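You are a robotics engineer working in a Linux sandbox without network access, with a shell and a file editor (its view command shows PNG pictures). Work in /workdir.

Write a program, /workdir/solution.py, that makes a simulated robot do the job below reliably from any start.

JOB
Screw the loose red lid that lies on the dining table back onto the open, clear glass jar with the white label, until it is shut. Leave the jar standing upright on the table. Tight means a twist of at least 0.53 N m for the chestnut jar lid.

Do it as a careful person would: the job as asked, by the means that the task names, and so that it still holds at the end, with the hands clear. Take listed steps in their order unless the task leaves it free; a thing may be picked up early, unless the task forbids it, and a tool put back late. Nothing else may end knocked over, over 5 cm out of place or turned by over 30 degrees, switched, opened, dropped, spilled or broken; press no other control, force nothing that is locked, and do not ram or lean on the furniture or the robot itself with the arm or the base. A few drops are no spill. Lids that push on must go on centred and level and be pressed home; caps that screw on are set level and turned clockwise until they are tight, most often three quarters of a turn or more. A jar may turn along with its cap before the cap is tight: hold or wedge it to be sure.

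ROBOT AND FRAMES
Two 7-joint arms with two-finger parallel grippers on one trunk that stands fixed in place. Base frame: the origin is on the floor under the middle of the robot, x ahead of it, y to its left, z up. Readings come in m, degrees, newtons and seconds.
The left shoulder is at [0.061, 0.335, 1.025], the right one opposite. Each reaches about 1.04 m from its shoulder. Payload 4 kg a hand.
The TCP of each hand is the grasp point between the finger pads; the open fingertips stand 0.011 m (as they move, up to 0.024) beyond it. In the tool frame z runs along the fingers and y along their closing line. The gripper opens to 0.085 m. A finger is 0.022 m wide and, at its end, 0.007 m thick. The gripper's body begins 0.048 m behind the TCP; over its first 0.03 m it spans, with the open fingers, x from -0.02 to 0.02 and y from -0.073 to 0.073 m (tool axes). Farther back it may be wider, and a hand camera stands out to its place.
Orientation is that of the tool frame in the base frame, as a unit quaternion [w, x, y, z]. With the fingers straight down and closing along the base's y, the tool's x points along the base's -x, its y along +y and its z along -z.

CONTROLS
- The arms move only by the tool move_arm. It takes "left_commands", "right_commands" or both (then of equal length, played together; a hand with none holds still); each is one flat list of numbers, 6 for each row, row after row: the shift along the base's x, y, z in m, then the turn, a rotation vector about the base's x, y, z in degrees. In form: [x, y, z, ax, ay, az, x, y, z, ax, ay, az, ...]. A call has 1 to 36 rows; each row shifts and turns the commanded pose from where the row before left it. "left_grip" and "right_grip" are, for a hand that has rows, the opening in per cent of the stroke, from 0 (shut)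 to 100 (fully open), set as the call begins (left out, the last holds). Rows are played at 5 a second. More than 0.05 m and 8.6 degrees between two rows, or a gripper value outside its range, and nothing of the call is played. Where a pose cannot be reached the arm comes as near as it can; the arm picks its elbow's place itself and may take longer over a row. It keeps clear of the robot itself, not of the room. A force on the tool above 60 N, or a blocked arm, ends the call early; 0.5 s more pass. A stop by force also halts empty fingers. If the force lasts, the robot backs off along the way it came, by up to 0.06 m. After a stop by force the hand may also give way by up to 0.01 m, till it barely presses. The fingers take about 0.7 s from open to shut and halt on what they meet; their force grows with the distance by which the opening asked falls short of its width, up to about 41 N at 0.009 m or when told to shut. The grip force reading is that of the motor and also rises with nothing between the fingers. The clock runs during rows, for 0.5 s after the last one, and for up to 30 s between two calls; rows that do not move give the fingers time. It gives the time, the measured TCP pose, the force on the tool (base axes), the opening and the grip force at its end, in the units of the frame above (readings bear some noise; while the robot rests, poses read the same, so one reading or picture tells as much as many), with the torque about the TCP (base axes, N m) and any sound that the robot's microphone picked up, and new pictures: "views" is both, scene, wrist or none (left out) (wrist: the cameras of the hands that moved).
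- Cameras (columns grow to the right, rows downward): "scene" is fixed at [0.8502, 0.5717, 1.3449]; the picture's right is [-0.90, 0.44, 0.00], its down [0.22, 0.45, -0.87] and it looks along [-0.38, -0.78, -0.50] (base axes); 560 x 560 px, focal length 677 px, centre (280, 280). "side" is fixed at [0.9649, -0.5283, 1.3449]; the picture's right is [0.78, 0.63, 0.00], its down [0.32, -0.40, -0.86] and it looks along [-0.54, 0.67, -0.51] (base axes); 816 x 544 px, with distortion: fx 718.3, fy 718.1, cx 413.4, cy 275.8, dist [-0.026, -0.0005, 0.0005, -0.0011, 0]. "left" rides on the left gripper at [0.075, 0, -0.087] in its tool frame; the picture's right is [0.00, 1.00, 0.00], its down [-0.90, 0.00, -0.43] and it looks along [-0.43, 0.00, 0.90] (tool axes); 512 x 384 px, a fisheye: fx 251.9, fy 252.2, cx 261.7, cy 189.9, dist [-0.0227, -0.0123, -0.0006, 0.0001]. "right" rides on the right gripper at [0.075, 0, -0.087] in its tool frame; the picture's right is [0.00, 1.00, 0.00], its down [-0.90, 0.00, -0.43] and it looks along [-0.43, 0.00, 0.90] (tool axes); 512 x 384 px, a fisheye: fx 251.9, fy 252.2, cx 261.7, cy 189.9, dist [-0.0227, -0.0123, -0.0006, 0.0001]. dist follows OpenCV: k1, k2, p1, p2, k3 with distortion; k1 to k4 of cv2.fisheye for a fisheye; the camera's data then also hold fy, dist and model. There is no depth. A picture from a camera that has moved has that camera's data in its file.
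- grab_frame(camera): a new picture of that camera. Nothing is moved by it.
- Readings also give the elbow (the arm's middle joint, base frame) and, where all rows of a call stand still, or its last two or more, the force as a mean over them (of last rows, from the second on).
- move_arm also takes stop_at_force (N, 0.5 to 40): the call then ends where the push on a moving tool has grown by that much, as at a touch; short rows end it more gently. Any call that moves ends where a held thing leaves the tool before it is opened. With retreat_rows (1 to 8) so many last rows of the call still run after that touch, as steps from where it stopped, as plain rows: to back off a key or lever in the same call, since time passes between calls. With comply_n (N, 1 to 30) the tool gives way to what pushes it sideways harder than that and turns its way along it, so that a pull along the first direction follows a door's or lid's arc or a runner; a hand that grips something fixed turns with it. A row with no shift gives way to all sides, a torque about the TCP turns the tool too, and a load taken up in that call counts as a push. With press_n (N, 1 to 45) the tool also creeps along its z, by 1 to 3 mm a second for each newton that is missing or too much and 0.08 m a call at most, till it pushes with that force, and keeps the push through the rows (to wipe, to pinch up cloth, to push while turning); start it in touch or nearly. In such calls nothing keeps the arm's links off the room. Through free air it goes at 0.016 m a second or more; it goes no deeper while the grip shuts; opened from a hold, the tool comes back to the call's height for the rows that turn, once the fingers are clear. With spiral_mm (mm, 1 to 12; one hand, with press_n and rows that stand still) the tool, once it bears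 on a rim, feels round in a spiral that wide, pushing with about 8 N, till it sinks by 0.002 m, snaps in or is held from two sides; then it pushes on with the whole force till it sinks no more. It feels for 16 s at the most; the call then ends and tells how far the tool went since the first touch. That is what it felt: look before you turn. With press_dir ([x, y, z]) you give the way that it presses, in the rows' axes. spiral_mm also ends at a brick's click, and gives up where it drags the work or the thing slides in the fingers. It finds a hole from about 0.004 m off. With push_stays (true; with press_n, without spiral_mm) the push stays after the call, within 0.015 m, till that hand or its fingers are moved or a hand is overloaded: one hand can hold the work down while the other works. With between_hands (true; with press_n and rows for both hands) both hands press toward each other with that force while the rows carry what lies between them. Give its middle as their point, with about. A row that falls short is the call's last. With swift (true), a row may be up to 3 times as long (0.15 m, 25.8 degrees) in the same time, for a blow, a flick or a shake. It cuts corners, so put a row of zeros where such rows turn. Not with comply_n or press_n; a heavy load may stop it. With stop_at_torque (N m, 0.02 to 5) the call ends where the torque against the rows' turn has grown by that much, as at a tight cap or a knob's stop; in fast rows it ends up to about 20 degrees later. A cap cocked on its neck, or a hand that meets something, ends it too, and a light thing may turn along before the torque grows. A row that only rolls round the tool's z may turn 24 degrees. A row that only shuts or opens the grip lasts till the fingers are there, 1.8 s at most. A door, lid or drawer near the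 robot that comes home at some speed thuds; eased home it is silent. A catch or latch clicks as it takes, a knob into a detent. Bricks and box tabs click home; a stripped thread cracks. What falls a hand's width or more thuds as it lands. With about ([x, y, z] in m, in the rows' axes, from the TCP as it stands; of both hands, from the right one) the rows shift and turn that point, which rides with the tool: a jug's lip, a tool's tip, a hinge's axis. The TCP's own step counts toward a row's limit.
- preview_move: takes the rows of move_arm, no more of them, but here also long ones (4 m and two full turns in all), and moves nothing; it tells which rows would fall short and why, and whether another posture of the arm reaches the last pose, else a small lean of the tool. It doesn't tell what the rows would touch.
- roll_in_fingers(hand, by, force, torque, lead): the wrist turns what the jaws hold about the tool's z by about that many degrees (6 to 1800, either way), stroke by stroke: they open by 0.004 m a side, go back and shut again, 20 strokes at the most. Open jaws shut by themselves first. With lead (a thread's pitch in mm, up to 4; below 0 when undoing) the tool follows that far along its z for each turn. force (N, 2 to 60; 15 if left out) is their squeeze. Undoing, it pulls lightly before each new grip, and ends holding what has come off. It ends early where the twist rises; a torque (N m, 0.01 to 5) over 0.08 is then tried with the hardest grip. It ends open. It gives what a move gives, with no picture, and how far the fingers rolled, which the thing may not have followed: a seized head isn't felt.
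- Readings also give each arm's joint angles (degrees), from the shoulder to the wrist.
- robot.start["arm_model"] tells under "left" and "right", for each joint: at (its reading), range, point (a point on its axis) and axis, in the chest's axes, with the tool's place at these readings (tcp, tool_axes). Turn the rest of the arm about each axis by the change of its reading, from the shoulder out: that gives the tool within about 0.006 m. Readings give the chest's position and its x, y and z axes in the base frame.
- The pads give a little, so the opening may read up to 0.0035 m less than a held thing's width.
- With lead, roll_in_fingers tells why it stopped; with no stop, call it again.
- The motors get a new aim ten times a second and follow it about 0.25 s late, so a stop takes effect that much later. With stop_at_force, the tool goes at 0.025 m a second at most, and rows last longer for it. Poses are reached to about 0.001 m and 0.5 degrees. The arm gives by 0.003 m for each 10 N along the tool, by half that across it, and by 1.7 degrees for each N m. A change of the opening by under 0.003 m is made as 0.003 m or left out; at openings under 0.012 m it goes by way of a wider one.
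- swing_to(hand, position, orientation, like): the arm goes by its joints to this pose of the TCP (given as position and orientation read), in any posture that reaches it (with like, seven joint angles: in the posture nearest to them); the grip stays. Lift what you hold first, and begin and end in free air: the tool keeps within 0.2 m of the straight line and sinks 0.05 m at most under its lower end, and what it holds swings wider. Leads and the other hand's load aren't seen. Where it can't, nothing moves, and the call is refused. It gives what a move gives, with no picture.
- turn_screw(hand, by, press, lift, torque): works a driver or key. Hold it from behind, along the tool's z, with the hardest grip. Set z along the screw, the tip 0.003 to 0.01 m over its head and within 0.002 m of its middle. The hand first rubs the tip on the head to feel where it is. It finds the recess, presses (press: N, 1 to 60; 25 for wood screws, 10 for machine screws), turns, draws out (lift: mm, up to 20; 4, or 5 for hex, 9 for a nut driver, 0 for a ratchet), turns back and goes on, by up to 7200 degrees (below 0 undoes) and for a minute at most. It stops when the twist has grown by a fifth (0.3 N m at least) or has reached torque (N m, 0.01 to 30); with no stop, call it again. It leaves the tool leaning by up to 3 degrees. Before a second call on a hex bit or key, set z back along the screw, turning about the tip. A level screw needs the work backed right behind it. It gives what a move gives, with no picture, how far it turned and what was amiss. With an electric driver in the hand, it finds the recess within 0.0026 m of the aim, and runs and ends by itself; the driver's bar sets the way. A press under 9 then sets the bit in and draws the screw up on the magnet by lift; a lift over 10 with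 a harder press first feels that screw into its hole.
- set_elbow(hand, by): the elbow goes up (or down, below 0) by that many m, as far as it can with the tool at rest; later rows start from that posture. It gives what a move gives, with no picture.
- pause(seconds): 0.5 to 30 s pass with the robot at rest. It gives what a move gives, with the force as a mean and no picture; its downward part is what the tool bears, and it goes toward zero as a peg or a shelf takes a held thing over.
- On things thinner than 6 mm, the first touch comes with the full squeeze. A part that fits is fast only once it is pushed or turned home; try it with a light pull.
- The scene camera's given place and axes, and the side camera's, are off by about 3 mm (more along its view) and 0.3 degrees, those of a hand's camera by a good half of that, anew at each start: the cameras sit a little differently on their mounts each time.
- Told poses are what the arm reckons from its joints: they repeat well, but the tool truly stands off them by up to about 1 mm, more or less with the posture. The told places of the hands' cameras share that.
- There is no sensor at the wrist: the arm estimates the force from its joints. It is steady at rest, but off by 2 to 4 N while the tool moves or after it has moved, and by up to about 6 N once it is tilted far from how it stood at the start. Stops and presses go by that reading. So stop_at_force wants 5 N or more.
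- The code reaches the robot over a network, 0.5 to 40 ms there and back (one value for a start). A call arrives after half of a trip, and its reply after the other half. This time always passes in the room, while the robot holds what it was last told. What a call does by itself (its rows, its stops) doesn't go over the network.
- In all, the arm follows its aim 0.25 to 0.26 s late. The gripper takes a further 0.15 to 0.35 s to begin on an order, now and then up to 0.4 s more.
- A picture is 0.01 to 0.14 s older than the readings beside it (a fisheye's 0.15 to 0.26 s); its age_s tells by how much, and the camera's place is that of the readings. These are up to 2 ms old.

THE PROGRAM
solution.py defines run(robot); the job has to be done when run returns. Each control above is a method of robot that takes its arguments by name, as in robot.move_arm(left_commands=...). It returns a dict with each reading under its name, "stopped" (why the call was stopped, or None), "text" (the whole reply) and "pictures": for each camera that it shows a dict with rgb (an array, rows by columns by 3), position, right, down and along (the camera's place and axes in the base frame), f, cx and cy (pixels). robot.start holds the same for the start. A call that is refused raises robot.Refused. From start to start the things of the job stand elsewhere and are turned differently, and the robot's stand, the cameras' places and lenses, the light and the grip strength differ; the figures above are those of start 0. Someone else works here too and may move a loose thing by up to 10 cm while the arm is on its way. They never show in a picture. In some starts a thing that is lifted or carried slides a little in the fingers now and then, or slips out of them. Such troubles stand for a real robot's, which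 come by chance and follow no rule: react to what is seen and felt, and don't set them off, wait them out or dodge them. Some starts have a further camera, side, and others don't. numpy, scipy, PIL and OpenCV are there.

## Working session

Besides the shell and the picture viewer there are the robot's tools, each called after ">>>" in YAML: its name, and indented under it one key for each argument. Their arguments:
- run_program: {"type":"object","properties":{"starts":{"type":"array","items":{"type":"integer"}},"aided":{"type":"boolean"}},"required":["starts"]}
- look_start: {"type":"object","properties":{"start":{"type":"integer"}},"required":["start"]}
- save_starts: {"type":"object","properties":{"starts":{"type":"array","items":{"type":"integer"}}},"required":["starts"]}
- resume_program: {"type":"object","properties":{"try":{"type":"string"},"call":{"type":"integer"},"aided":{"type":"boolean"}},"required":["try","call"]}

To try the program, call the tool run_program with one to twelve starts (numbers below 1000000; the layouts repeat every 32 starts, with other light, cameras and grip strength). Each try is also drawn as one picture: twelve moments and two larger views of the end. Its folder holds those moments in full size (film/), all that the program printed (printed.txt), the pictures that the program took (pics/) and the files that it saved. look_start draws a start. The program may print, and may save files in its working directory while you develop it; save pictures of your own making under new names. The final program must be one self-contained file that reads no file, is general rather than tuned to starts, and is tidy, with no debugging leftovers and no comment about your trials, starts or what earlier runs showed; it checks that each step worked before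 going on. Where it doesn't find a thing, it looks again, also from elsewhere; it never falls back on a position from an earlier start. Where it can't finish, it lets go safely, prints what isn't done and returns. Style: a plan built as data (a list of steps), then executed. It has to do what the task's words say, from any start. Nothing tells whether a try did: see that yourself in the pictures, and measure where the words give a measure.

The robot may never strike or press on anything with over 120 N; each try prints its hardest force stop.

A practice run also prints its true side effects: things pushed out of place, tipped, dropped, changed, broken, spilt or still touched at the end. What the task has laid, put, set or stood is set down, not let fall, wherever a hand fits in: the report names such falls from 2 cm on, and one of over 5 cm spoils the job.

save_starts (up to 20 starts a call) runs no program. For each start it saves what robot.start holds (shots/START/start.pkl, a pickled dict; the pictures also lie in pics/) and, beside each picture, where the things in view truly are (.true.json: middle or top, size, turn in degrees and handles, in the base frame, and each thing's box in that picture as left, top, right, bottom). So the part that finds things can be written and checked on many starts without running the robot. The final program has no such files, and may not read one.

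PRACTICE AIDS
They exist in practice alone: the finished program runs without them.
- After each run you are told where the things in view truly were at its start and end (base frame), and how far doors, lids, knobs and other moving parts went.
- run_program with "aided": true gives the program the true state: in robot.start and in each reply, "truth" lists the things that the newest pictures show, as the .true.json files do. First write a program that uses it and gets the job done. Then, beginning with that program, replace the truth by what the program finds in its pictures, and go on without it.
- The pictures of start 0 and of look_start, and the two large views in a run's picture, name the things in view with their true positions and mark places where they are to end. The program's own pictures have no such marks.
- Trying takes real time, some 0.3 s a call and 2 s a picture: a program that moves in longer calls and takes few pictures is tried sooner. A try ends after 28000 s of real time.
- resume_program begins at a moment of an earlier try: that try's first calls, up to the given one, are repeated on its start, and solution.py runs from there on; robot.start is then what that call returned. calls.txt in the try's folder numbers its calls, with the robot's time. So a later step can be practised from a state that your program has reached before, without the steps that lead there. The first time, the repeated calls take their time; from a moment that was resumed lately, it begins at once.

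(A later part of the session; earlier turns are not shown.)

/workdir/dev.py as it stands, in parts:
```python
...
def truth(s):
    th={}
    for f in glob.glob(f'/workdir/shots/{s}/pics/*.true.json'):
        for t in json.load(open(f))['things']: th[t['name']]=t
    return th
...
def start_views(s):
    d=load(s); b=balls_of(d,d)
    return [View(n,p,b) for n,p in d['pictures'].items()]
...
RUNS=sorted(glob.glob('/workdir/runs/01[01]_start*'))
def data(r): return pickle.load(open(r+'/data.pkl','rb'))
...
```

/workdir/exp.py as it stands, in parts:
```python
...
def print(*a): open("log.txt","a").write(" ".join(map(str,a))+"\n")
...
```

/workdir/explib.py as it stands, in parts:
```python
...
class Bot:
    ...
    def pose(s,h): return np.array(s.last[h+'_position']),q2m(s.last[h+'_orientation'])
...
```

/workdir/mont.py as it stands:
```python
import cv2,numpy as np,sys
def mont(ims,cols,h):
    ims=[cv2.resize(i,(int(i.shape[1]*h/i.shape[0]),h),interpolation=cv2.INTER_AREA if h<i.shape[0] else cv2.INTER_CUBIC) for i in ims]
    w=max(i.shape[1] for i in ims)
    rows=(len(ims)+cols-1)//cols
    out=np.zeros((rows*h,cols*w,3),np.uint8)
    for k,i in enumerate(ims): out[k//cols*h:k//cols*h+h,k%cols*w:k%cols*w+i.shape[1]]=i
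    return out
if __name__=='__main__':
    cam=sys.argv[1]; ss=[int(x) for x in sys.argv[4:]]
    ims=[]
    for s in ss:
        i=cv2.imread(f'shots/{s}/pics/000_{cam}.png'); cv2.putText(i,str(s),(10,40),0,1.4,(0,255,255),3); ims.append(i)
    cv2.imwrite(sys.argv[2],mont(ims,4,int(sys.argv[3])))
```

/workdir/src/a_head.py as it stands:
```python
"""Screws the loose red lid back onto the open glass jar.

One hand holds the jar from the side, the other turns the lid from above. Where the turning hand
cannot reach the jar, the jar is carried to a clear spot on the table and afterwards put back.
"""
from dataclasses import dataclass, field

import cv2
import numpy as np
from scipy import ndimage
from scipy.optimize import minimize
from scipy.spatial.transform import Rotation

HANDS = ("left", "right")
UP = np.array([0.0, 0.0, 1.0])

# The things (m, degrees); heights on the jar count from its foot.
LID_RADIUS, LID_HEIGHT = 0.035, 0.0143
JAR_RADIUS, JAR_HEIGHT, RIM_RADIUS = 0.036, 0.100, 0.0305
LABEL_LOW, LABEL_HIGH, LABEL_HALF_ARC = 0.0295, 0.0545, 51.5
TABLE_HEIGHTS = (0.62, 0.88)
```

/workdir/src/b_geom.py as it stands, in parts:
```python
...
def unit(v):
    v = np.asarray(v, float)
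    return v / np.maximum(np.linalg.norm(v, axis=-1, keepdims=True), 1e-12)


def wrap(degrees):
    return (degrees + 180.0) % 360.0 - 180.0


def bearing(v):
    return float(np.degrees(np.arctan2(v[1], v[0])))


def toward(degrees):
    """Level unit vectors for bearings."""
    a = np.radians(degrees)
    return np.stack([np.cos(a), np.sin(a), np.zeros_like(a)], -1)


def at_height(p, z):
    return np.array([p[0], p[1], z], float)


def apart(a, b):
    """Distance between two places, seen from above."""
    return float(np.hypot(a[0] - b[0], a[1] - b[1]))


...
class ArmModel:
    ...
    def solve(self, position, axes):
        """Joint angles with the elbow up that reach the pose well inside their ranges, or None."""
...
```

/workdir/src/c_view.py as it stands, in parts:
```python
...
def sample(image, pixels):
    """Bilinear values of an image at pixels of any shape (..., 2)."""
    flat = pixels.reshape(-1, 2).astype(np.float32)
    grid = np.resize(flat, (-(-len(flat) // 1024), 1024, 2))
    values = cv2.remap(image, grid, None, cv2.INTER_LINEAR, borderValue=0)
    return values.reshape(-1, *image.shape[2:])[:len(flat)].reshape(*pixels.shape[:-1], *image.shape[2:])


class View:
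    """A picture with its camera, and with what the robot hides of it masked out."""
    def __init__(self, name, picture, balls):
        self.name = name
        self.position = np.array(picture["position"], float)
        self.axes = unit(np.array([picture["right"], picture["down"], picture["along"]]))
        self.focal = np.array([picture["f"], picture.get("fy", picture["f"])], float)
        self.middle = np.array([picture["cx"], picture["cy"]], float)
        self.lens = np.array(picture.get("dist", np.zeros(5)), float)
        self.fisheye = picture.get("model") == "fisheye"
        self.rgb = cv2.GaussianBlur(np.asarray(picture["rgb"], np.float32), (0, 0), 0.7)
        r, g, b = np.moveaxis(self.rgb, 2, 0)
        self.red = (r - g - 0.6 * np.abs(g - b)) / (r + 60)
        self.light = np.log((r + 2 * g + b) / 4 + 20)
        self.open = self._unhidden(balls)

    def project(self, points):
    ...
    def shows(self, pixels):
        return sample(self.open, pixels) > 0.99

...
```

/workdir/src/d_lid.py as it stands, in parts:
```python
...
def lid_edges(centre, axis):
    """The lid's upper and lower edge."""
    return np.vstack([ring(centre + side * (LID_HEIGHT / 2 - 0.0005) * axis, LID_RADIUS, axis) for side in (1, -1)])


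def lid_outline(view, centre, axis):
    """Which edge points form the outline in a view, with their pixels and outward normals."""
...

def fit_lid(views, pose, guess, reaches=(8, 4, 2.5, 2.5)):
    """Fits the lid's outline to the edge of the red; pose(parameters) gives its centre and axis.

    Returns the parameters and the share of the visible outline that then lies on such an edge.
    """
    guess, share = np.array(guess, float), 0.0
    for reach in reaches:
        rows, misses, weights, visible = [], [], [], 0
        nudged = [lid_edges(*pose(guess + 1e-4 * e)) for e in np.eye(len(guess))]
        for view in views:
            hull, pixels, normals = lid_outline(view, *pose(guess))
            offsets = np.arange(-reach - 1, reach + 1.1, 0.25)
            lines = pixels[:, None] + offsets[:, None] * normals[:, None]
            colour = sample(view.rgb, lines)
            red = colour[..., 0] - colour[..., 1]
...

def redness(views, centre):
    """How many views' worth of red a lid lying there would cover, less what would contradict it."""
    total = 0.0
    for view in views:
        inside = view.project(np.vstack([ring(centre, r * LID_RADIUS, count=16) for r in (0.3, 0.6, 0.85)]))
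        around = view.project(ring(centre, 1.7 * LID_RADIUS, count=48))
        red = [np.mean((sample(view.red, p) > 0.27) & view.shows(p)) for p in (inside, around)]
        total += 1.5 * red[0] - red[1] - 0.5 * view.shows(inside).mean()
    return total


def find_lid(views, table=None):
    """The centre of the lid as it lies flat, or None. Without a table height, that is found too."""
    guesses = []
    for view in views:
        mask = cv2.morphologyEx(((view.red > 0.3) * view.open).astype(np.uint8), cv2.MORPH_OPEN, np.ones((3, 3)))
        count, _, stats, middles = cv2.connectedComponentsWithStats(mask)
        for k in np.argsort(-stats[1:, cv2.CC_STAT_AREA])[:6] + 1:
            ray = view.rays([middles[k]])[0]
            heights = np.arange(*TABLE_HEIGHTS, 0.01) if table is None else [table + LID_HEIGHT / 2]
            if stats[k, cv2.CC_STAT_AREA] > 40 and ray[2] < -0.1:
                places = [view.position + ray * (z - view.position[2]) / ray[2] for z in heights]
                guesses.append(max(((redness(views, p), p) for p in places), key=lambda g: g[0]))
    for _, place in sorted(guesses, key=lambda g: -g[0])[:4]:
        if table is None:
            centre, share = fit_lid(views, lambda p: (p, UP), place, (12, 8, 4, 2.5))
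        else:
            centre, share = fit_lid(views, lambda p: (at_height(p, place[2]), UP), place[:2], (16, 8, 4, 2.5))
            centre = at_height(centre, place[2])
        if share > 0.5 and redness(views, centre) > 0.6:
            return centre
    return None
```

View /workdir/view/a.png

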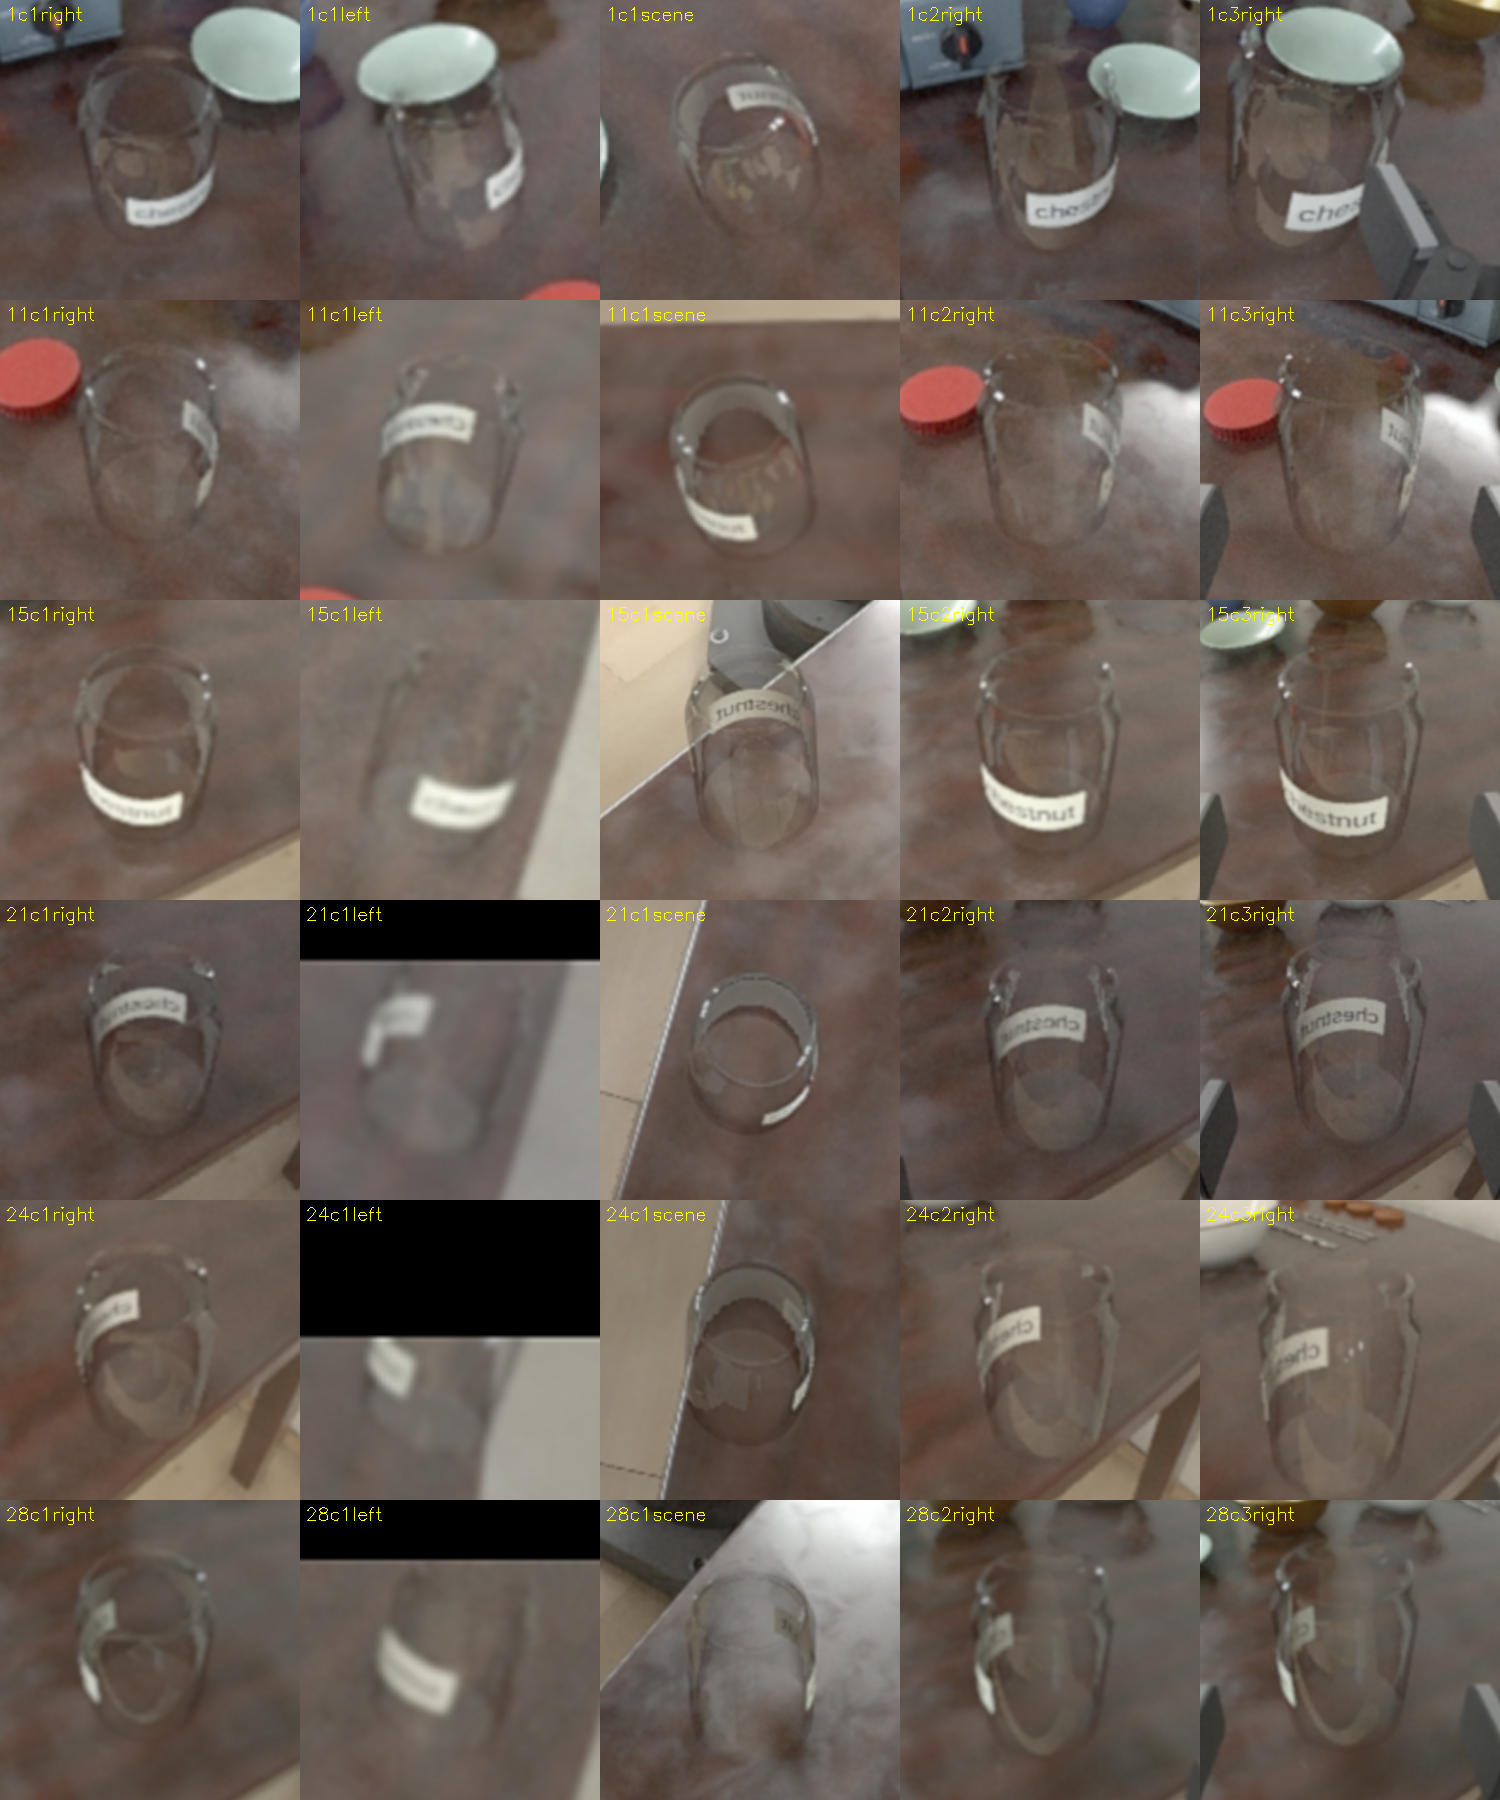

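```bash
cd /workdir && python3 - <<'E'
s=open('src/c_view.py').read()
s=s.replace("""        self.light = np.log((r + 2 * g + b) / 4 + 20)
""","""        self.pale = np.log((g + b) / 2 + 20)
""")
open('src/c_view.py','w').write(s)
E
cat > src/e_jar.py <<'E'
# ---------------------------------------------------------------- finding the jar

def label_edges(foot, facing):
    """Points on the outline of the jar's label, and for each a point just inside the label."""
    arc, rise = np.linspace(-1, 1, 25) * (LABEL_HALF_ARC - 4), np.linspace(LABEL_LOW + 0.003, LABEL_HIGH - 0.003, 7)
    angles = np.r_[arc, arc, [-LABEL_HALF_ARC] * 7, [LABEL_HALF_ARC] * 7]
    heights = np.r_[[LABEL_LOW] * 25, [LABEL_HIGH] * 25, rise, rise]
    level = np.arange(len(angles)) < 50

    def on_wall(a, h):
        return foot + LABEL_RADIUS * toward(facing + a) + h[:, None] * UP

    inward = on_wall(angles - ~level * np.sign(angles) * 6.4, heights + level * np.sign(0.042 - heights) * 0.004)
    onward = on_wall(angles + level * 1.0, heights + ~level * 0.001)
    return on_wall(angles, heights), inward, onward


def label_outline(view, foot, facing):
    """Which outline points show in a view, with their pixels and outward normals."""
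    pixels, inward, onward = (view.project(p) for p in label_edges(foot, facing))
    normals = unit((onward - pixels)[:, ::-1] * [1, -1])
    depth = np.sum(normals * (pixels - inward), 1)
    shown = np.flatnonzero(np.abs(depth) > 0.7)
    return shown, pixels[shown], normals[shown] * np.sign(depth[shown, None])


def fit_jar(views, pose, guess, reaches=(8, 4, 2.5, 2.5)):
    """Fits the label's outline to the edge of the white; pose(parameters) gives the jar's foot and facing."""
    return fit_outline(views, lambda p: label_edges(*pose(p))[0], lambda view, p: label_outline(view, *pose(p)),
                       lambda view: view.pale, 0.08, guess, reaches)


def label_scores(view, grid, table, step):
    """For each facing and each place of a grid, how much a view looks like the label of a jar there."""
    heights = (LABEL_LOW - 0.005, LABEL_LOW + 0.004, LABEL_HIGH - 0.004, LABEL_HIGH + 0.005)
    pixels = [view.project(grid + (table + h) * UP) for h in heights]
    under, low, high, over = (sample(view.pale, p) for p in pixels)
    band = np.clip(np.minimum(low - under, high - over), -0.1, 0.4) * (view.shows(pixels[0]) & view.shows(pixels[3]))
    sight = unit((grid - view.position)[..., :2]).astype(np.float32)
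    half = int(LABEL_RADIUS / step) + 2
    offsets = np.stack(np.mgrid[-half:half + 1, -half:half + 1], -1) * step
    wall = np.clip(1 - np.abs(np.linalg.norm(offsets, axis=-1) - LABEL_RADIUS) / step, 0, None)
    angles = np.degrees(np.arctan2(offsets[..., 1], offsets[..., 0]))
    sectors = []
    for facing in FACINGS:
        kernel = wall * np.clip(1 - np.abs(wrap(angles - facing)) / 15, 0, None)
        squarely = np.abs(sight @ toward(facing)[:2].astype(np.float32))
        sectors.append(cv2.filter2D(band, -1, kernel / kernel.sum()) * (0.25 + 0.75 * squarely))
    off = np.abs(wrap(FACINGS[:, None] - FACINGS))
    sectors = np.array(sectors)
    return (np.tensordot((off < 50) / 7, sectors, 1)
            - np.tensordot((off > 65) * (off < 110) / 7, np.maximum(sectors, 0), 1)).astype(np.float32)


def jar_guesses(views, table, low, high, step):
    """The likeliest feet and facings of the jar within a rectangle on the table, the best first."""
    x, y = np.mgrid[low[0]:high[0]:step, low[1]:high[1]:step]
    grid = np.stack([x, y, 0 * x], -1)
    total = 0.0
    for view in views:
        slack = 2 * int((0.004 if view.fisheye else 0.007) / step) + 1
        scores = label_scores(view, grid, table, step)
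        total = total + np.array([cv2.dilate(s, np.ones((slack, slack))) + 0.2 * s for s in scores])
    best = total.max(0)
    peaks = np.argwhere(best == cv2.dilate(best, np.ones((int(0.03 / step),) * 2)))
    peaks = sorted(map(tuple, peaks), key=lambda k: -best[k])[:6]
    return [(at_height(grid[k], table), FACINGS[total[:, k[0], k[1]].argmax()], best[k]) for k in peaks]
E
python3 - <<'E'
s=open('/workdir/src/a_head.py').read()
s=s.replace("LABEL_LOW, LABEL_HIGH, LABEL_HALF_ARC = 0.0295, 0.0545, 51.5","LABEL_RADIUS, LABEL_LOW, LABEL_HIGH, LABEL_HALF_ARC = 0.0362, 0.0295, 0.0545, 51.5\nFACINGS = np.arange(0.0, 360.0, 15.0)")
open('/workdir/src/a_head.py','w').write(s)
E
cat > t1.py <<'E'
from dev import *
import time
for s in range(32):
    vs=start_views(s); t=truth(s)['chestnut jar']; t0=time.time()
    lid=find_lid(vs); tb=lid[2]-LID_HEIGHT/2
    g=jar_guesses(vs,tb,(0.25,-0.8),(1.15,0.6),0.003)
    k=[i for i,x in enumerate(g) if apart(x[0],t['centre'])<0.02]
    print(s,'tb %.3f'%tb,'rank',k,[round(float(x[2]),2) for x in g[:4]],'err %.3f %.0f'%(apart(g[k[0]][0],t['centre']),wrap(g[k[0]][1]-t['yaw']-180)) if k else '', 't %.1f'%(time.time()-t0))
E
python3 t1.py
```

```text
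0 tb 0.748 rank [0] [1.05, 0.48, 0.44, 0.39] err 0.004 1 t 1.3
1 tb 0.753 rank [0] [0.32, 0.24, 0.19, 0.19] err 0.005 -1 t 1.1
2 tb 0.754 rank [0] [0.69, 0.33, 0.26, 0.25] err 0.004 -1 t 1.2
3 tb 0.748 rank [0] [0.51, 0.28, 0.22, 0.22] err 0.001 13 t 1.3
4 tb 0.752 rank [0] [0.36, 0.3, 0.24, 0.2] err 0.002 -2 t 1.1
5 tb 0.745 rank [0] [0.76, 0.4, 0.32, 0.29] err 0.001 0 t 1.2
6 tb 0.754 rank [0] [0.52, 0.22, 0.22, 0.19] err 0.004 -6 t 1.0
7 tb 0.749 rank [0] [0.64, 0.41, 0.25, 0.18] err 0.003 8 t 1.2
8 tb 0.754 rank [0] [0.41, 0.27, 0.26, 0.23] err 0.001 5 t 1.2
9 tb 0.750 rank [0] [0.36, 0.22, 0.22, 0.22] err 0.004 8 t 1.4
10 tb 0.751 rank [0] [0.57, 0.29, 0.29, 0.26] err 0.004 4 t 1.4
11 tb 0.749 rank [0] [1.04, 0.48, 0.26, 0.18] err 0.001 -6 t 1.3
12 tb 0.747 rank [0] [0.52, 0.36, 0.3, 0.29] err 0.004 -1 t 1.3
13 tb 0.752 rank [0] [0.44, 0.27, 0.23, 0.2] err 0.007 -2 t 1.0
14 tb 0.750 rank [0] [0.42, 0.24, 0.18, 0.15] err 0.002 -8 t 1.2
15 tb 0.757 rank [0] [0.78, 0.4, 0.29, 0.26] err 0.004 2 t 1.3
16 tb 0.749 rank [0] [0.7, 0.39, 0.2, 0.18] err 0.004 -5 t 1.0
17 tb 0.749 rank [0] [0.66, 0.31, 0.22, 0.2] err 0.001 -2 t 1.1
18 tb 0.748 rank [0] [0.64, 0.39, 0.32, 0.32] err 0.001 0 t 1.2
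19 tb 0.747 rank [0] [0.51, 0.25, 0.19, 0.18] err 0.005 -8 t 1.1
20 tb 0.754 rank [0] [0.78, 0.49, 0.42, 0.36] err 0.002 2 t 1.1
21 tb 0.752 rank [0] [0.2, 0.18, 0.16, 0.13] err 0.004 0 t 1.1
22 tb 0.751 rank [0] [0.92, 0.45, 0.27, 0.24] err 0.006 1 t 1.1
23 tb 0.747 rank [0] [0.91, 0.52, 0.29, 0.28] err 0.005 4 t 1.2
24 tb 0.751 rank [0] [0.48, 0.24, 0.23, 0.19] err 0.002 0 t 1.2
25 tb 0.749 rank [0] [0.71, 0.32, 0.28, 0.26] err 0.003 0 t 1.2
26 tb 0.752 rank [0] [0.54, 0.26, 0.22, 0.19] err 0.002 -3 t 1.2
27 tb 0.749 rank [0] [0.7, 0.34, 0.33, 0.26] err 0.001 5 t 1.2
28 tb 0.748 rank [0] [0.62, 0.38, 0.36, 0.22] err 0.005 8 t 1.0
29 tb 0.747 rank [0] [0.59, 0.32, 0.31, 0.26] err 0.001 3 t 1.1
30 tb 0.752 rank [0] [0.75, 0.31, 0.3, 0.21] err 0.003 4 t 1.1
31 tb 0.749 rank [0] [0.8, 0.32, 0.29, 0.27] err 0.004 -4 t 1.2
```

```bash
cd /workdir && python3 - <<'E'
s=open('src/c_view.py').read()
s=s.replace("""        self.pale = np.log((g + b) / 2 + 20)
""","""        self.ruddy = (r - g) / 125
        self.pale = np.log((g + b) / 2 + 20)
""")
s=s.rstrip()+'''


def fit_outline(views, points, outline, channel, guess, reaches):
    """Fits a thing's outline to where a channel of the pictures falls off.

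    points(parameters) gives points on the thing, outline(view, parameters) those that form its outline
    in a view, with their pixels and outward normals. Returns the parameters, how many outline points
    then lie on an edge, and their share of those in sight.
    """
    guess, hits, visible = np.array(guess, float), 0, 0
    for reach in reaches:
        rows, misses, weights, visible = [], [], [], 0
        nudged = [points(guess + 1e-4 * e) for e in np.eye(len(guess))]
        offsets = np.arange(-reach - 1, reach + 1.1, 0.25)
        for view in views:
            shown, pixels, normals = outline(view, guess)
            if len(shown) == 0:
                continue
            values = sample(getattr(view, channel), pixels[:, None] + offsets[:, None] * normals[:, None])
            drop = values[:, :-8] - values[:, 8:]
            strength = drop.max(1)
            near = np.abs(np.arange(drop.shape[1]) - drop.argmax(1)[:, None]) < 8
            peak = np.clip(drop - 0.7 * strength[:, None], 1e-9, None) * near
            miss = peak @ offsets[4:-4] / peak.sum(1)
            clear = view.shows(pixels + miss[:, None] * normals) & view.shows(pixels)
            good = clear & (strength > 0.08)
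            visible += clear.sum()
            rows += list(np.column_stack([np.sum((view.project(n[shown]) - pixels) * normals, 1) / 1e-4 for n in nudged])[good])
            misses += list(miss[good])
            weights += list(np.minimum(strength[good], 0.32) / 0.32)
        if len(misses) < 15:
            return guess, 0, 0.0
        rows, misses, step = np.array(rows), np.array(misses), np.zeros(len(guess))
        for scale in (reach, reach / 2, reach / 3, reach / 3):
            w = weights / (1 + ((misses - rows @ step) / scale) ** 2) ** 2
            step = np.linalg.solve(rows.T @ (rows * w[:, None]) + 1e4 * np.eye(len(guess)), rows.T @ (w * misses))
        guess += step
        hits = int(np.sum(np.abs(misses - rows @ step) < 1.5))
    return guess, hits, hits / max(visible, 30)


'''
open('src/c_view.py','w').write(s)
s=open('src/d_lid.py').read()
a=s.index('def fit_lid'); b=s.index('def redness')
s=s[:a]+'''def fit_lid(views, pose, guess, reaches=(8, 4, 2.5, 2.5)):
    """Fits the lid's outline to the edge of the red; pose(parameters) gives its centre and axis."""
    return fit_outline(views, lambda p: lid_edges(*pose(p)), lambda view, p: lid_outline(view, *pose(p)),
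                       "ruddy", guess, reaches)


'''+s[b:]
s=s.replace("centre, share = fit_lid","centre, _, share = fit_lid")
open('src/d_lid.py','w').write(s)
s=open('src/e_jar.py').read()
s=s.replace('lambda view: view.pale, 0.08, guess','"pale", guess')
open('src/e_jar.py','w').write(s)
E
cat > t2.py <<'E'
from dev import *
import dev
# calibrate label geometry on close wrist views
res=[]
for r in RUNS:
    D=data(r); j0=np.array(D[0]['truth']['chestnut jar']['centre'])
    for tags in (('c1',),('c2',),('c3',)):
        es=[e for e in D if e['tag'] in tags and e['cam']=='right']
        t=es[0]['truth']['chestnut jar']
        if apart(t['centre'],j0)>0.002: continue
        vs=[View(e['cam'],e['pic'],e['balls']) for e in es]
        c=np.array(t['centre'])
        g=jar_guesses(vs,0.75,c[:2]-0.16,c[:2]+0.16,0.002)
        out=[]
        for foot,f,sc in g[:3]:
            p,hits,share=fit_jar(vs,lambda p:(at_height(p,0.75),p[2]/0.00063),[foot[0],foot[1],f*0.00063])
            out.append('%4.1f %4.1f %4.0f s%.2f h%d %.2f'%((p[0]-c[0])*1e3,(p[1]-c[1])*1e3,wrap(p[2]/0.00063-t['yaw']-180),sc,hits,share))
        print(r.split('start')[1],tags[0],'rel %4.0f'%wrap(t['yaw']+180-bearing(vs[0].position-c)),' | '.join(out))
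E
python3 t2.py
```

```text
1 c1 rel   31 -0.1  1.3    1 s0.36 h46 1.00 | -58.1 -39.7  128 s0.17 h21 0.33 | 84.0 132.9   -8 s0.10 h22 0.34
1 c2 rel   32 -0.0  0.3    0 s0.35 h50 1.00 | -58.0 -41.0  172 s0.22 h20 0.31 | -69.7 -0.5  154 s0.14 h24 0.38
11 c1 rel   96 113.0 -78.8   61 s0.22 h33 0.52 | 112.8 -78.5   62 s0.21 h33 0.52 |  2.0  1.8    0 s0.14 h46 1.00
11 c2 rel   96 131.5 -70.5   14 s0.22 h21 0.37 | 110.6 -73.4   46 s0.21 h18 0.28 | 129.2 92.4   46 s0.14 h17 0.30
11 c3 rel   96 44.4 -27.3   35 s0.19 h31 0.48 | 180.5 88.0   16 s0.17 h29 0.57 | 109.9 83.2   45 s0.17 h22 0.34
15 c1 rel  -20  1.2  1.8   -1 s0.39 h43 0.83 | -62.1 -30.9 -168 s0.17 h17 0.27 | 157.3 109.4  -78 s0.12 h36 0.69
15 c2 rel  -20 -1.8  1.9    3 s0.39 h58 0.91 | -66.3 -29.0 -125 s0.19 h20 0.31 | -47.0 127.2 -127 s0.15 h29 0.45
15 c3 rel  -20 -3.6 -0.6   -1 s0.39 h55 1.00 | 146.0 98.5 -131 s0.30 h22 0.34 | 123.9 144.6  180 s0.30 h27 0.47
21 c1 rel -162  5.6  0.1    0 s0.39 h64 1.00 | 71.3 27.4  168 s0.22 h30 0.47 | 54.2 153.2  138 s0.08 h24 0.47
21 c2 rel -162 -2.1 -2.5    2 s0.39 h64 1.00 | 67.6 10.8  171 s0.28 h29 0.45 | 13.4 160.2  113 s0.11 h17 0.31
21 c3 rel -162  6.2 -0.4    1 s0.38 h57 0.89 | 72.5 24.9  173 s0.25 h31 0.48 | -58.5 120.8   17 s0.13 h15 0.23
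24 c1 rel -122  2.7  4.5   -1 s0.24 h44 0.96 | 65.0 39.6  125 s0.18 h26 0.41 | 154.2 166.6  -66 s0.08 h14 0.25
24 c2 rel -123 -4.3  2.1    0 s0.27 h49 1.00 | 56.9 38.6  126 s0.22 h25 0.39 | -38.9 90.1  -23 s0.06 h13 0.20
28 c1 rel  -98  3.0  3.1    1 s0.12 h40 0.87 | -23.6 -165.7  -87 s0.12 h0 0.00 | 35.4 66.6  115 s0.10 h22 0.34
28 c2 rel  -97 -38.2 137.0  -38 s0.16 h25 0.39 | -5.3  2.2    1 s0.16 h46 0.87 |  0.3 159.6   92 s0.14 h21 0.44
28 c3 rel  -98 -65.6 119.0  -16 s0.24 h23 0.36 | -0.9 146.1   90 s0.20 h24 0.42 | 108.7 146.8  -73 s0.18 h18 0.28
3 c1 rel  166  2.9  3.8    1 s0.40 h57 0.89 | 67.6 34.0 -172 s0.24 h30 0.47 | 73.8 10.6 -175 s0.20 h31 0.48
3 c2 rel  166  1.5  2.4    0 s0.41 h62 0.97 | 68.1 26.8 -167 s0.29 h27 0.42 | 21.6 159.2  -87 s0.24 h26 0.52
3 c3 rel  166 -0.9  2.8   -2 s0.40 h59 0.92 | 70.7  4.8  172 s0.27 h34 0.53 | 19.9 155.9  -93 s0.24 h23 0.46
7 c1 rel  133 -1.7  0.6    3 s0.31 h42 0.81 | 69.3  3.3 -175 s0.22 h22 0.46 | 89.6 72.9 -128 s0.06 h21 0.33
7 c2 rel  133  0.2  1.2    2 s0.33 h45 0.82 | 71.6  0.3 -172 s0.24 h22 0.42 |  3.7 154.3  -73 s0.21 h27 0.50
34 c1 rel  132  0.4  1.5    2 s0.31 h46 0.90 | 71.6 -3.4 -175 s0.20 h23 0.48 | 27.3 129.8   17 s0.09 h16 0.35
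34 c2 rel  132 -2.8  1.7   -0 s0.30 h54 1.00 | -27.9 99.6  117 s0.26 h35 0.55 | 67.7 -6.7 -172 s0.24 h25 0.48
34 c3 rel  132 -0.2  2.2   -0 s0.31 h56 1.00 | 70.3 -3.5 -138 s0.24 h25 0.39 | -35.4 106.4   34 s0.22 h38 0.72
36 c1 rel  -76  2.9 -2.1   -1 s0.18 h40 0.87 | -4.0 154.8  145 s0.18 h24 0.49 | -32.7 95.5  -42 s0.14 h19 0.30
36 c2 rel  -76  0.3 159.6  152 s0.21 h27 0.56 |  9.2  2.3    0 s0.19 h43 0.80 | -36.3 97.7  -50 s0.16 h26 0.41
37 c1 rel  -25  4.5  4.0   -0 s0.36 h43 0.88 | -65.8 -8.9 -173 s0.18 h16 0.25 |  6.2 54.6 -135 s0.07 h23 0.36
37 c2 rel  -25  0.5  1.3   -2 s0.38 h49 0.92 | -70.6 -5.0 -138 s0.19 h18 0.28 | -25.4 126.8 -120 s0.08 h14 0.22
37 c3 rel  -25  4.9  3.0    0 s0.38 h53 0.98 | -65.5 -10.7 -127 s0.19 h22 0.34 | -59.9 122.8 -107 s0.17 h17 0.27
41 c1 rel   61  0.3  2.3  -37 s0.22 h41 0.82 | -58.3 -38.9  122 s0.12 h20 0.31 | 106.8 159.9  -14 s0.08 h15 0.26
41 c2 rel   61 -3.3  2.6  -37 s0.18 h43 0.67 | -62.9 -36.8  116 s0.13 h21 0.33 | -45.6 131.7  111 s0.08 h16 0.31
41 c3 rel   61  2.0  2.0    0 s0.17 h46 0.82 | -55.2 -41.1  179 s0.12 h16 0.30 | -54.1 109.4  153 s0.08 h0 0.00
45 c1 rel   57  2.4  2.6  -28 s0.24 h28 0.58 | -57.1 -37.7  179 s0.12 h21 0.48 | 128.8 155.0  -47 s0.07 h18 0.28
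45 c2 rel   56  1.2  2.2    1 s0.23 h43 0.81 | -55.9 -41.3 -176 s0.15 h25 0.49 | 13.3 172.7  -44 s0.07 h19 0.34
45 c3 rel   57  3.8  0.2   -1 s0.22 h44 0.79 | -46.8 128.3  145 s0.22 h19 0.30 | 17.7 168.8  -46 s0.17 h21 0.38
48 c1 rel -141  0.2  2.3   -1 s0.28 h54 0.87 | 52.1 50.6  171 s0.19 h27 0.52 | -27.1 91.1   -6 s0.11 h24 0.38
48 c2 rel -141  5.5  7.8   -2 s0.29 h53 0.83 | 54.9 58.7  166 s0.26 h28 0.49 | -32.5 88.8  -34 s0.15 h22 0.34
48 c3 rel -141  4.0  4.7   -0 s0.27 h51 0.80 | 53.1 56.5  163 s0.25 h31 0.48 | 118.6 13.7   -1 s0.21 h22 0.41
52 c1 rel  131  0.9  2.9   -1 s0.29 h48 0.98 | 72.2  4.0 -114 s0.19 h29 0.45 | 50.4 75.8   51 s0.09 h24 0.38
52 c2 rel  131  0.4  2.4   -1 s0.31 h53 1.00 | -65.3 122.4  114 s0.23 h29 0.45 | 70.2 -9.9 -173 s0.23 h24 0.47
52 c3 rel  131  7.9  4.0    0 s0.30 h56 1.00 | -66.5 117.2   75 s0.24 h24 0.38 | 78.0 -8.1 -170 s0.23 h27 0.50
55 c1 rel   15  2.9  2.2   -6 s0.39 h55 0.86 | -68.3  0.8  172 s0.18 h18 0.28 | 36.6 -164.6  118 s0.11 h0 0.00
55 c2 rel   15 -1.9  1.9   -2 s0.39 h59 0.92 | -73.2 -4.3  170 s0.22 h18 0.28 | -130.0 132.0 -101 s0.08 h0 0.00
55 c3 rel   15 -2.8  1.4    0 s0.40 h63 0.98 | -67.0 117.1  166 s0.21 h18 0.33 | -74.1 -4.5  170 s0.20 h16 0.25
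57 c1 rel  -51  4.5 -1.7   -1 s0.28 h44 0.96 | -63.9 19.0 -127 s0.14 h20 0.31 |  8.6 71.7  -94 s0.07 h15 0.23
57 c2 rel  -51  3.3 -1.0    1 s0.27 h47 0.89 | -63.2 24.6  177 s0.15 h23 0.44 | 101.7 148.3   15 s0.08 h13 0.24
59 c1 rel   24 -2.7 -0.1    1 s0.37 h48 0.98 | -70.0 -22.9  178 s0.17 h17 0.27 | 22.5 133.9 -106 s0.14 h6 0.12
61 c1 rel -120 -2.0 -2.5    1 s0.19 h39 0.91 | 33.4 59.4  174 s0.15 h25 0.58 | -5.3 88.4  110 s0.11 h25 0.50
61 c2 rel -120 -2.8 -2.3    1 s0.22 h46 0.98 | 30.5 60.7  177 s0.20 h28 0.51 | -62.2 32.1  -51 s0.14 h29 0.45
61 c3 rel -120 -1.8 -2.8    2 s0.20 h47 0.96 | 154.2 -18.3   75 s0.18 h20 0.35 | 90.0 10.6 -120 s0.16 h26 0.49
62 c1 rel -109 117.9 -80.8   44 s0.26 h38 0.75 | 47.1 -73.7 -143 s0.13 h25 0.47 | 133.6 76.9   83 s0.11 h29 0.51
62 c2 rel -108 115.7 -86.4   45 s0.27 h34 0.62 |  0.9  7.3    0 s0.17 h48 0.91 | 139.1 -21.4   40 s0.16 h30 0.62
62 c3 rel -109 -161.1 110.8  163 s0.26 h18 0.28 | 101.7 144.2 -107 s0.23 h28 0.49 | -158.2 50.4  -34 s0.22 h13 0.20
```

```bash
cd /workdir && cat > t3.py <<'E'
from dev import *
import sys
ims=[]
x,y=np.mgrid[1.15:0.25:-0.004,0.6:-0.8:-0.004]; grid=np.stack([x,y,0*x+0.75],-1)
for r in [RUNS[i] for i in map(int,sys.argv[1:])]:
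    D=data(r)
    for e in D:
        if e['tag']=='s1':
            v=View(e['cam'],e['pic'],e['balls']); px=v.project(grid)
            im=sample(v.rgb,px)*v.shows(px)[...,None]; im=(255*(im[...,::-1]/255)**0.7).astype(np.uint8).copy()
            cv2.putText(im,r.split('start')[1]+e['cam'],(5,20),0,0.6,(0,255,255),1); ims.append(im)
cv2.imwrite('view/a.png',mont(ims,4,225))
E
python3 t3.py 0 1 2 3 4 5 19
```

```text
(no output)
```

View /workdir/view/a.png

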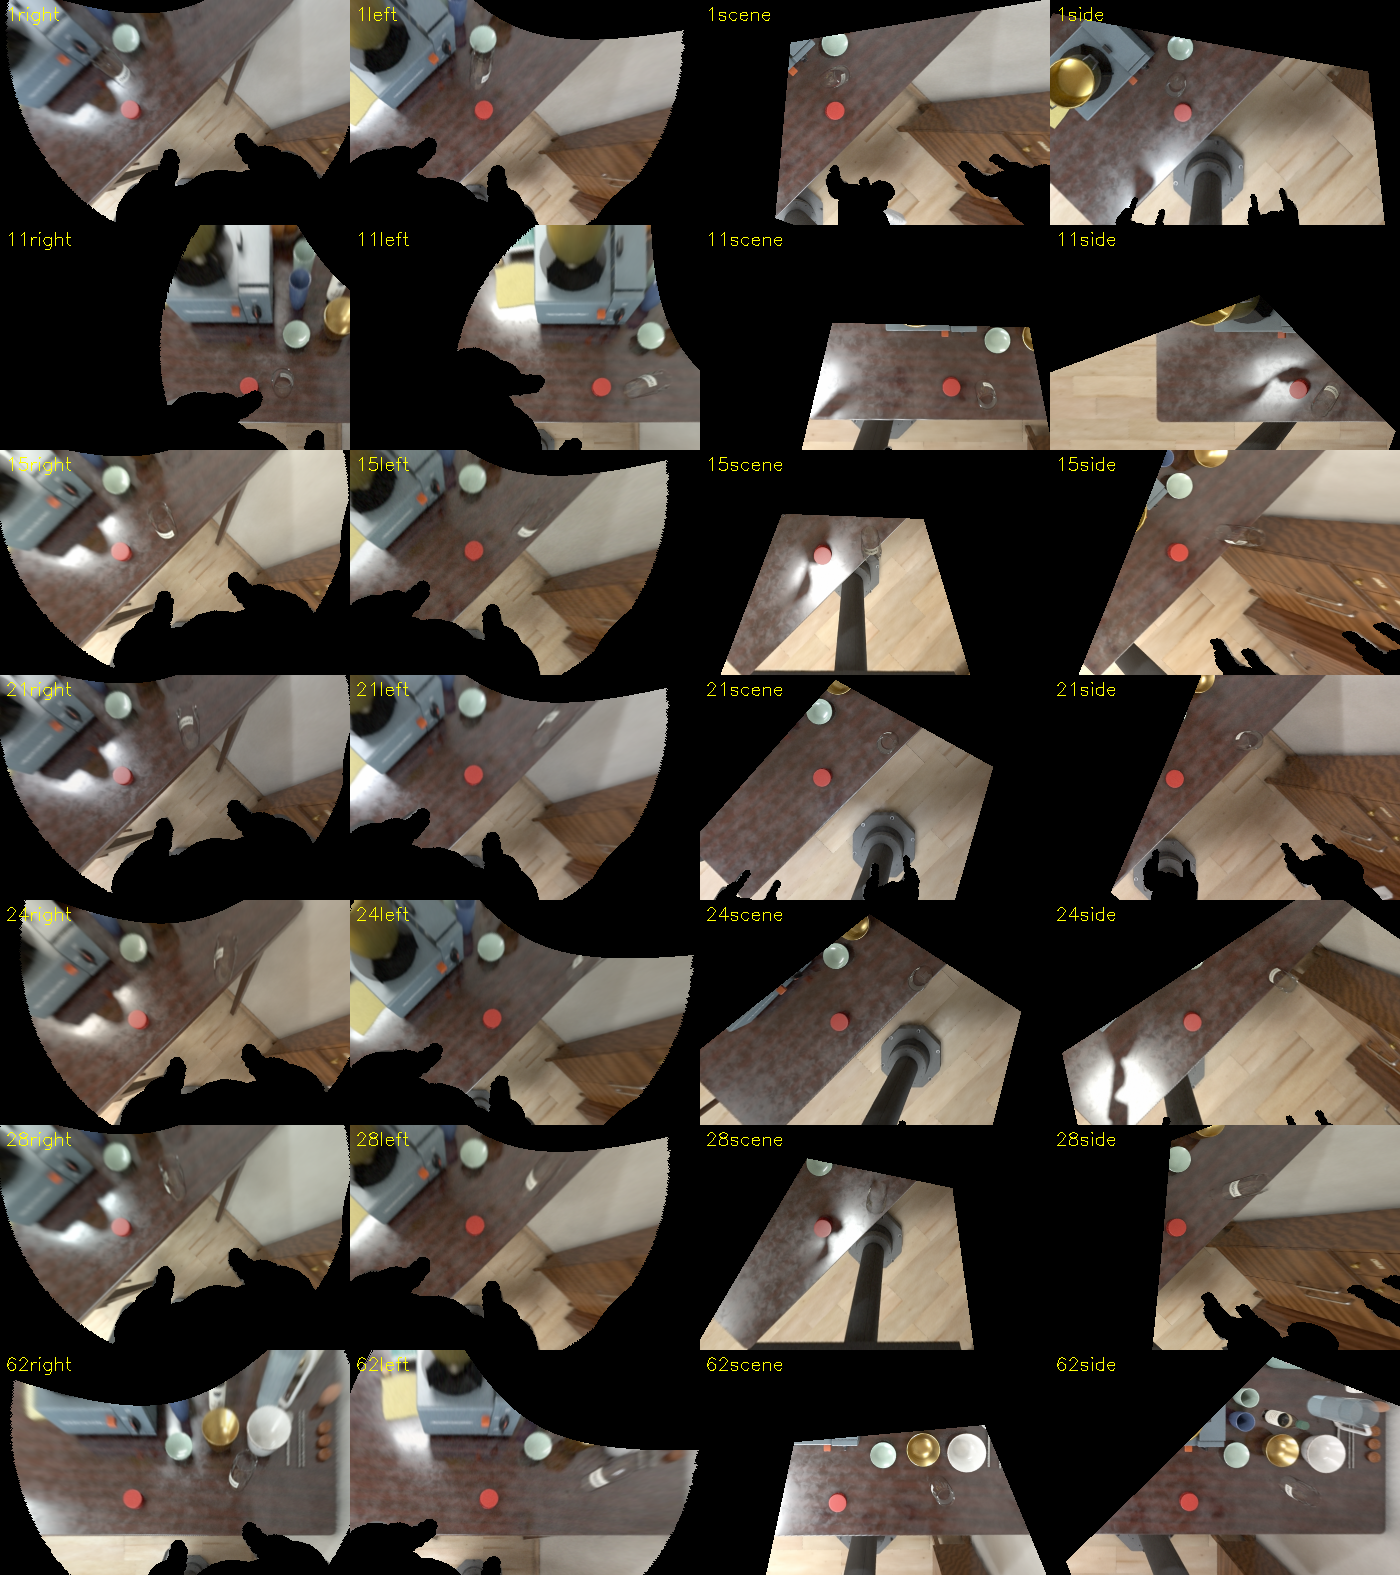

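```bash
cd /workdir && cat > src/f_map.py <<'E'
# ---------------------------------------------------------------- the free part of the table

class TableMap:
    """Where the table top is bare, and how far each place is from other things and from the edge."""

    STEP = 0.005

    def __init__(self, views, table, own_things):
        x, y = np.mgrid[AREA_LOW[0]:AREA_HIGH[0]:self.STEP, AREA_LOW[1]:AREA_HIGH[1]:self.STEP]
        self.grid = np.stack([x, y, 0 * x + table], -1)
        from_own = np.min([np.linalg.norm((self.grid - p)[..., :2], axis=-1) for p in own_things], 0)
        votes, voters = 0, 0
        for view in views:
            pixels = view.project(self.grid)
            seen = view.shows(pixels)
            r, g, b = np.moveaxis(np.log(cv2.blur(sample(view.rgb, pixels), (2, 2)) + 20), -1, 0)
            colour = np.stack([g, r - g, g - b], -1)
            around = colour[seen & (from_own > 0.05) & (from_own < 0.15)]
            if len(around) > 200:
                darker = around[np.argsort(around[:, 0])[len(around) // 10:len(around) // 2]]
                light, reddish, yellowish = np.moveaxis(colour - np.median(darker, 0), -1, 0)
                votes += seen & (light > -0.4) & (light < 0.6) & (np.abs(reddish) < 0.19) & (np.abs(yellowish) < 0.085)
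                voters += seen
        bare = (votes > 0.45 * voters) | (votes >= 2) | (from_own < 0.045)
        bare = ndimage.binary_opening(ndimage.median_filter(bare, 3), np.ones((5, 5)))
        parts, _ = ndimage.label(bare)
        self.bare = np.isin(parts, parts[from_own < 0.01])
        before = np.cumsum(self.bare, 0) == 0
        self._to_edge = ndimage.distance_transform_edt(np.pad(self.bare, 1))[1:-1, 1:-1] * self.STEP
        self._to_things = ndimage.distance_transform_edt(self.bare | before) * self.STEP

    def _at(self, values, points):
        cells = np.round((np.asarray(points)[..., :2] - AREA_LOW) / self.STEP).astype(int)
        cells = np.clip(cells, 0, np.array(values.shape) - 1)
        return values[cells[..., 0], cells[..., 1]]

    def bare_around(self, points):
        return self._at(self._to_edge, points)

    def clear_around(self, points):
        return self._at(self._to_things, points)


E
python3 - <<'E'
s=open('/workdir/src/a_head.py').read()
s=s.replace("TABLE_HEIGHTS = (0.62, 0.88)","TABLE_HEIGHTS = (0.62, 0.88)\nAREA_LOW, AREA_HIGH = (0.25, -0.8), (1.15, 0.8)")
open('/workdir/src/a_head.py','w').write(s)
E
cat > t4.py <<'E'
from dev import *
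import sys
ims=[]
for r in RUNS:
    D=data(r); es=[e for e in D if e['tag']=='s1' and e['cam'] in sys.argv[1:]]
    vs=[View(e['cam'],e['pic'],e['balls']) for e in es]
    lid=find_lid(vs); jar=np.array(es[0]['truth']['chestnut jar']['centre'])
    m=TableMap(vs,0.75,[lid,jar])
    px=vs[1].project(m.grid); im=(255*(sample(vs[1].rgb,px)[...,::-1]/255)**0.7).astype(np.uint8).copy()
    im[m.bare]=im[m.bare]*0.6+np.array([0,90,0]); im[m._to_things==0]=im[m._to_things==0]*0.6+np.array([0,0,90])
    im=np.ascontiguousarray(im[::-1,::-1]); cv2.putText(im,r.split('start')[1],(5,20),0,0.6,(0,255,255),1); ims.append(im)
cv2.imwrite('view/a.png',mont(ims,4,210))
E
python3 t4.py left right scene
```

```text
(no output)
```

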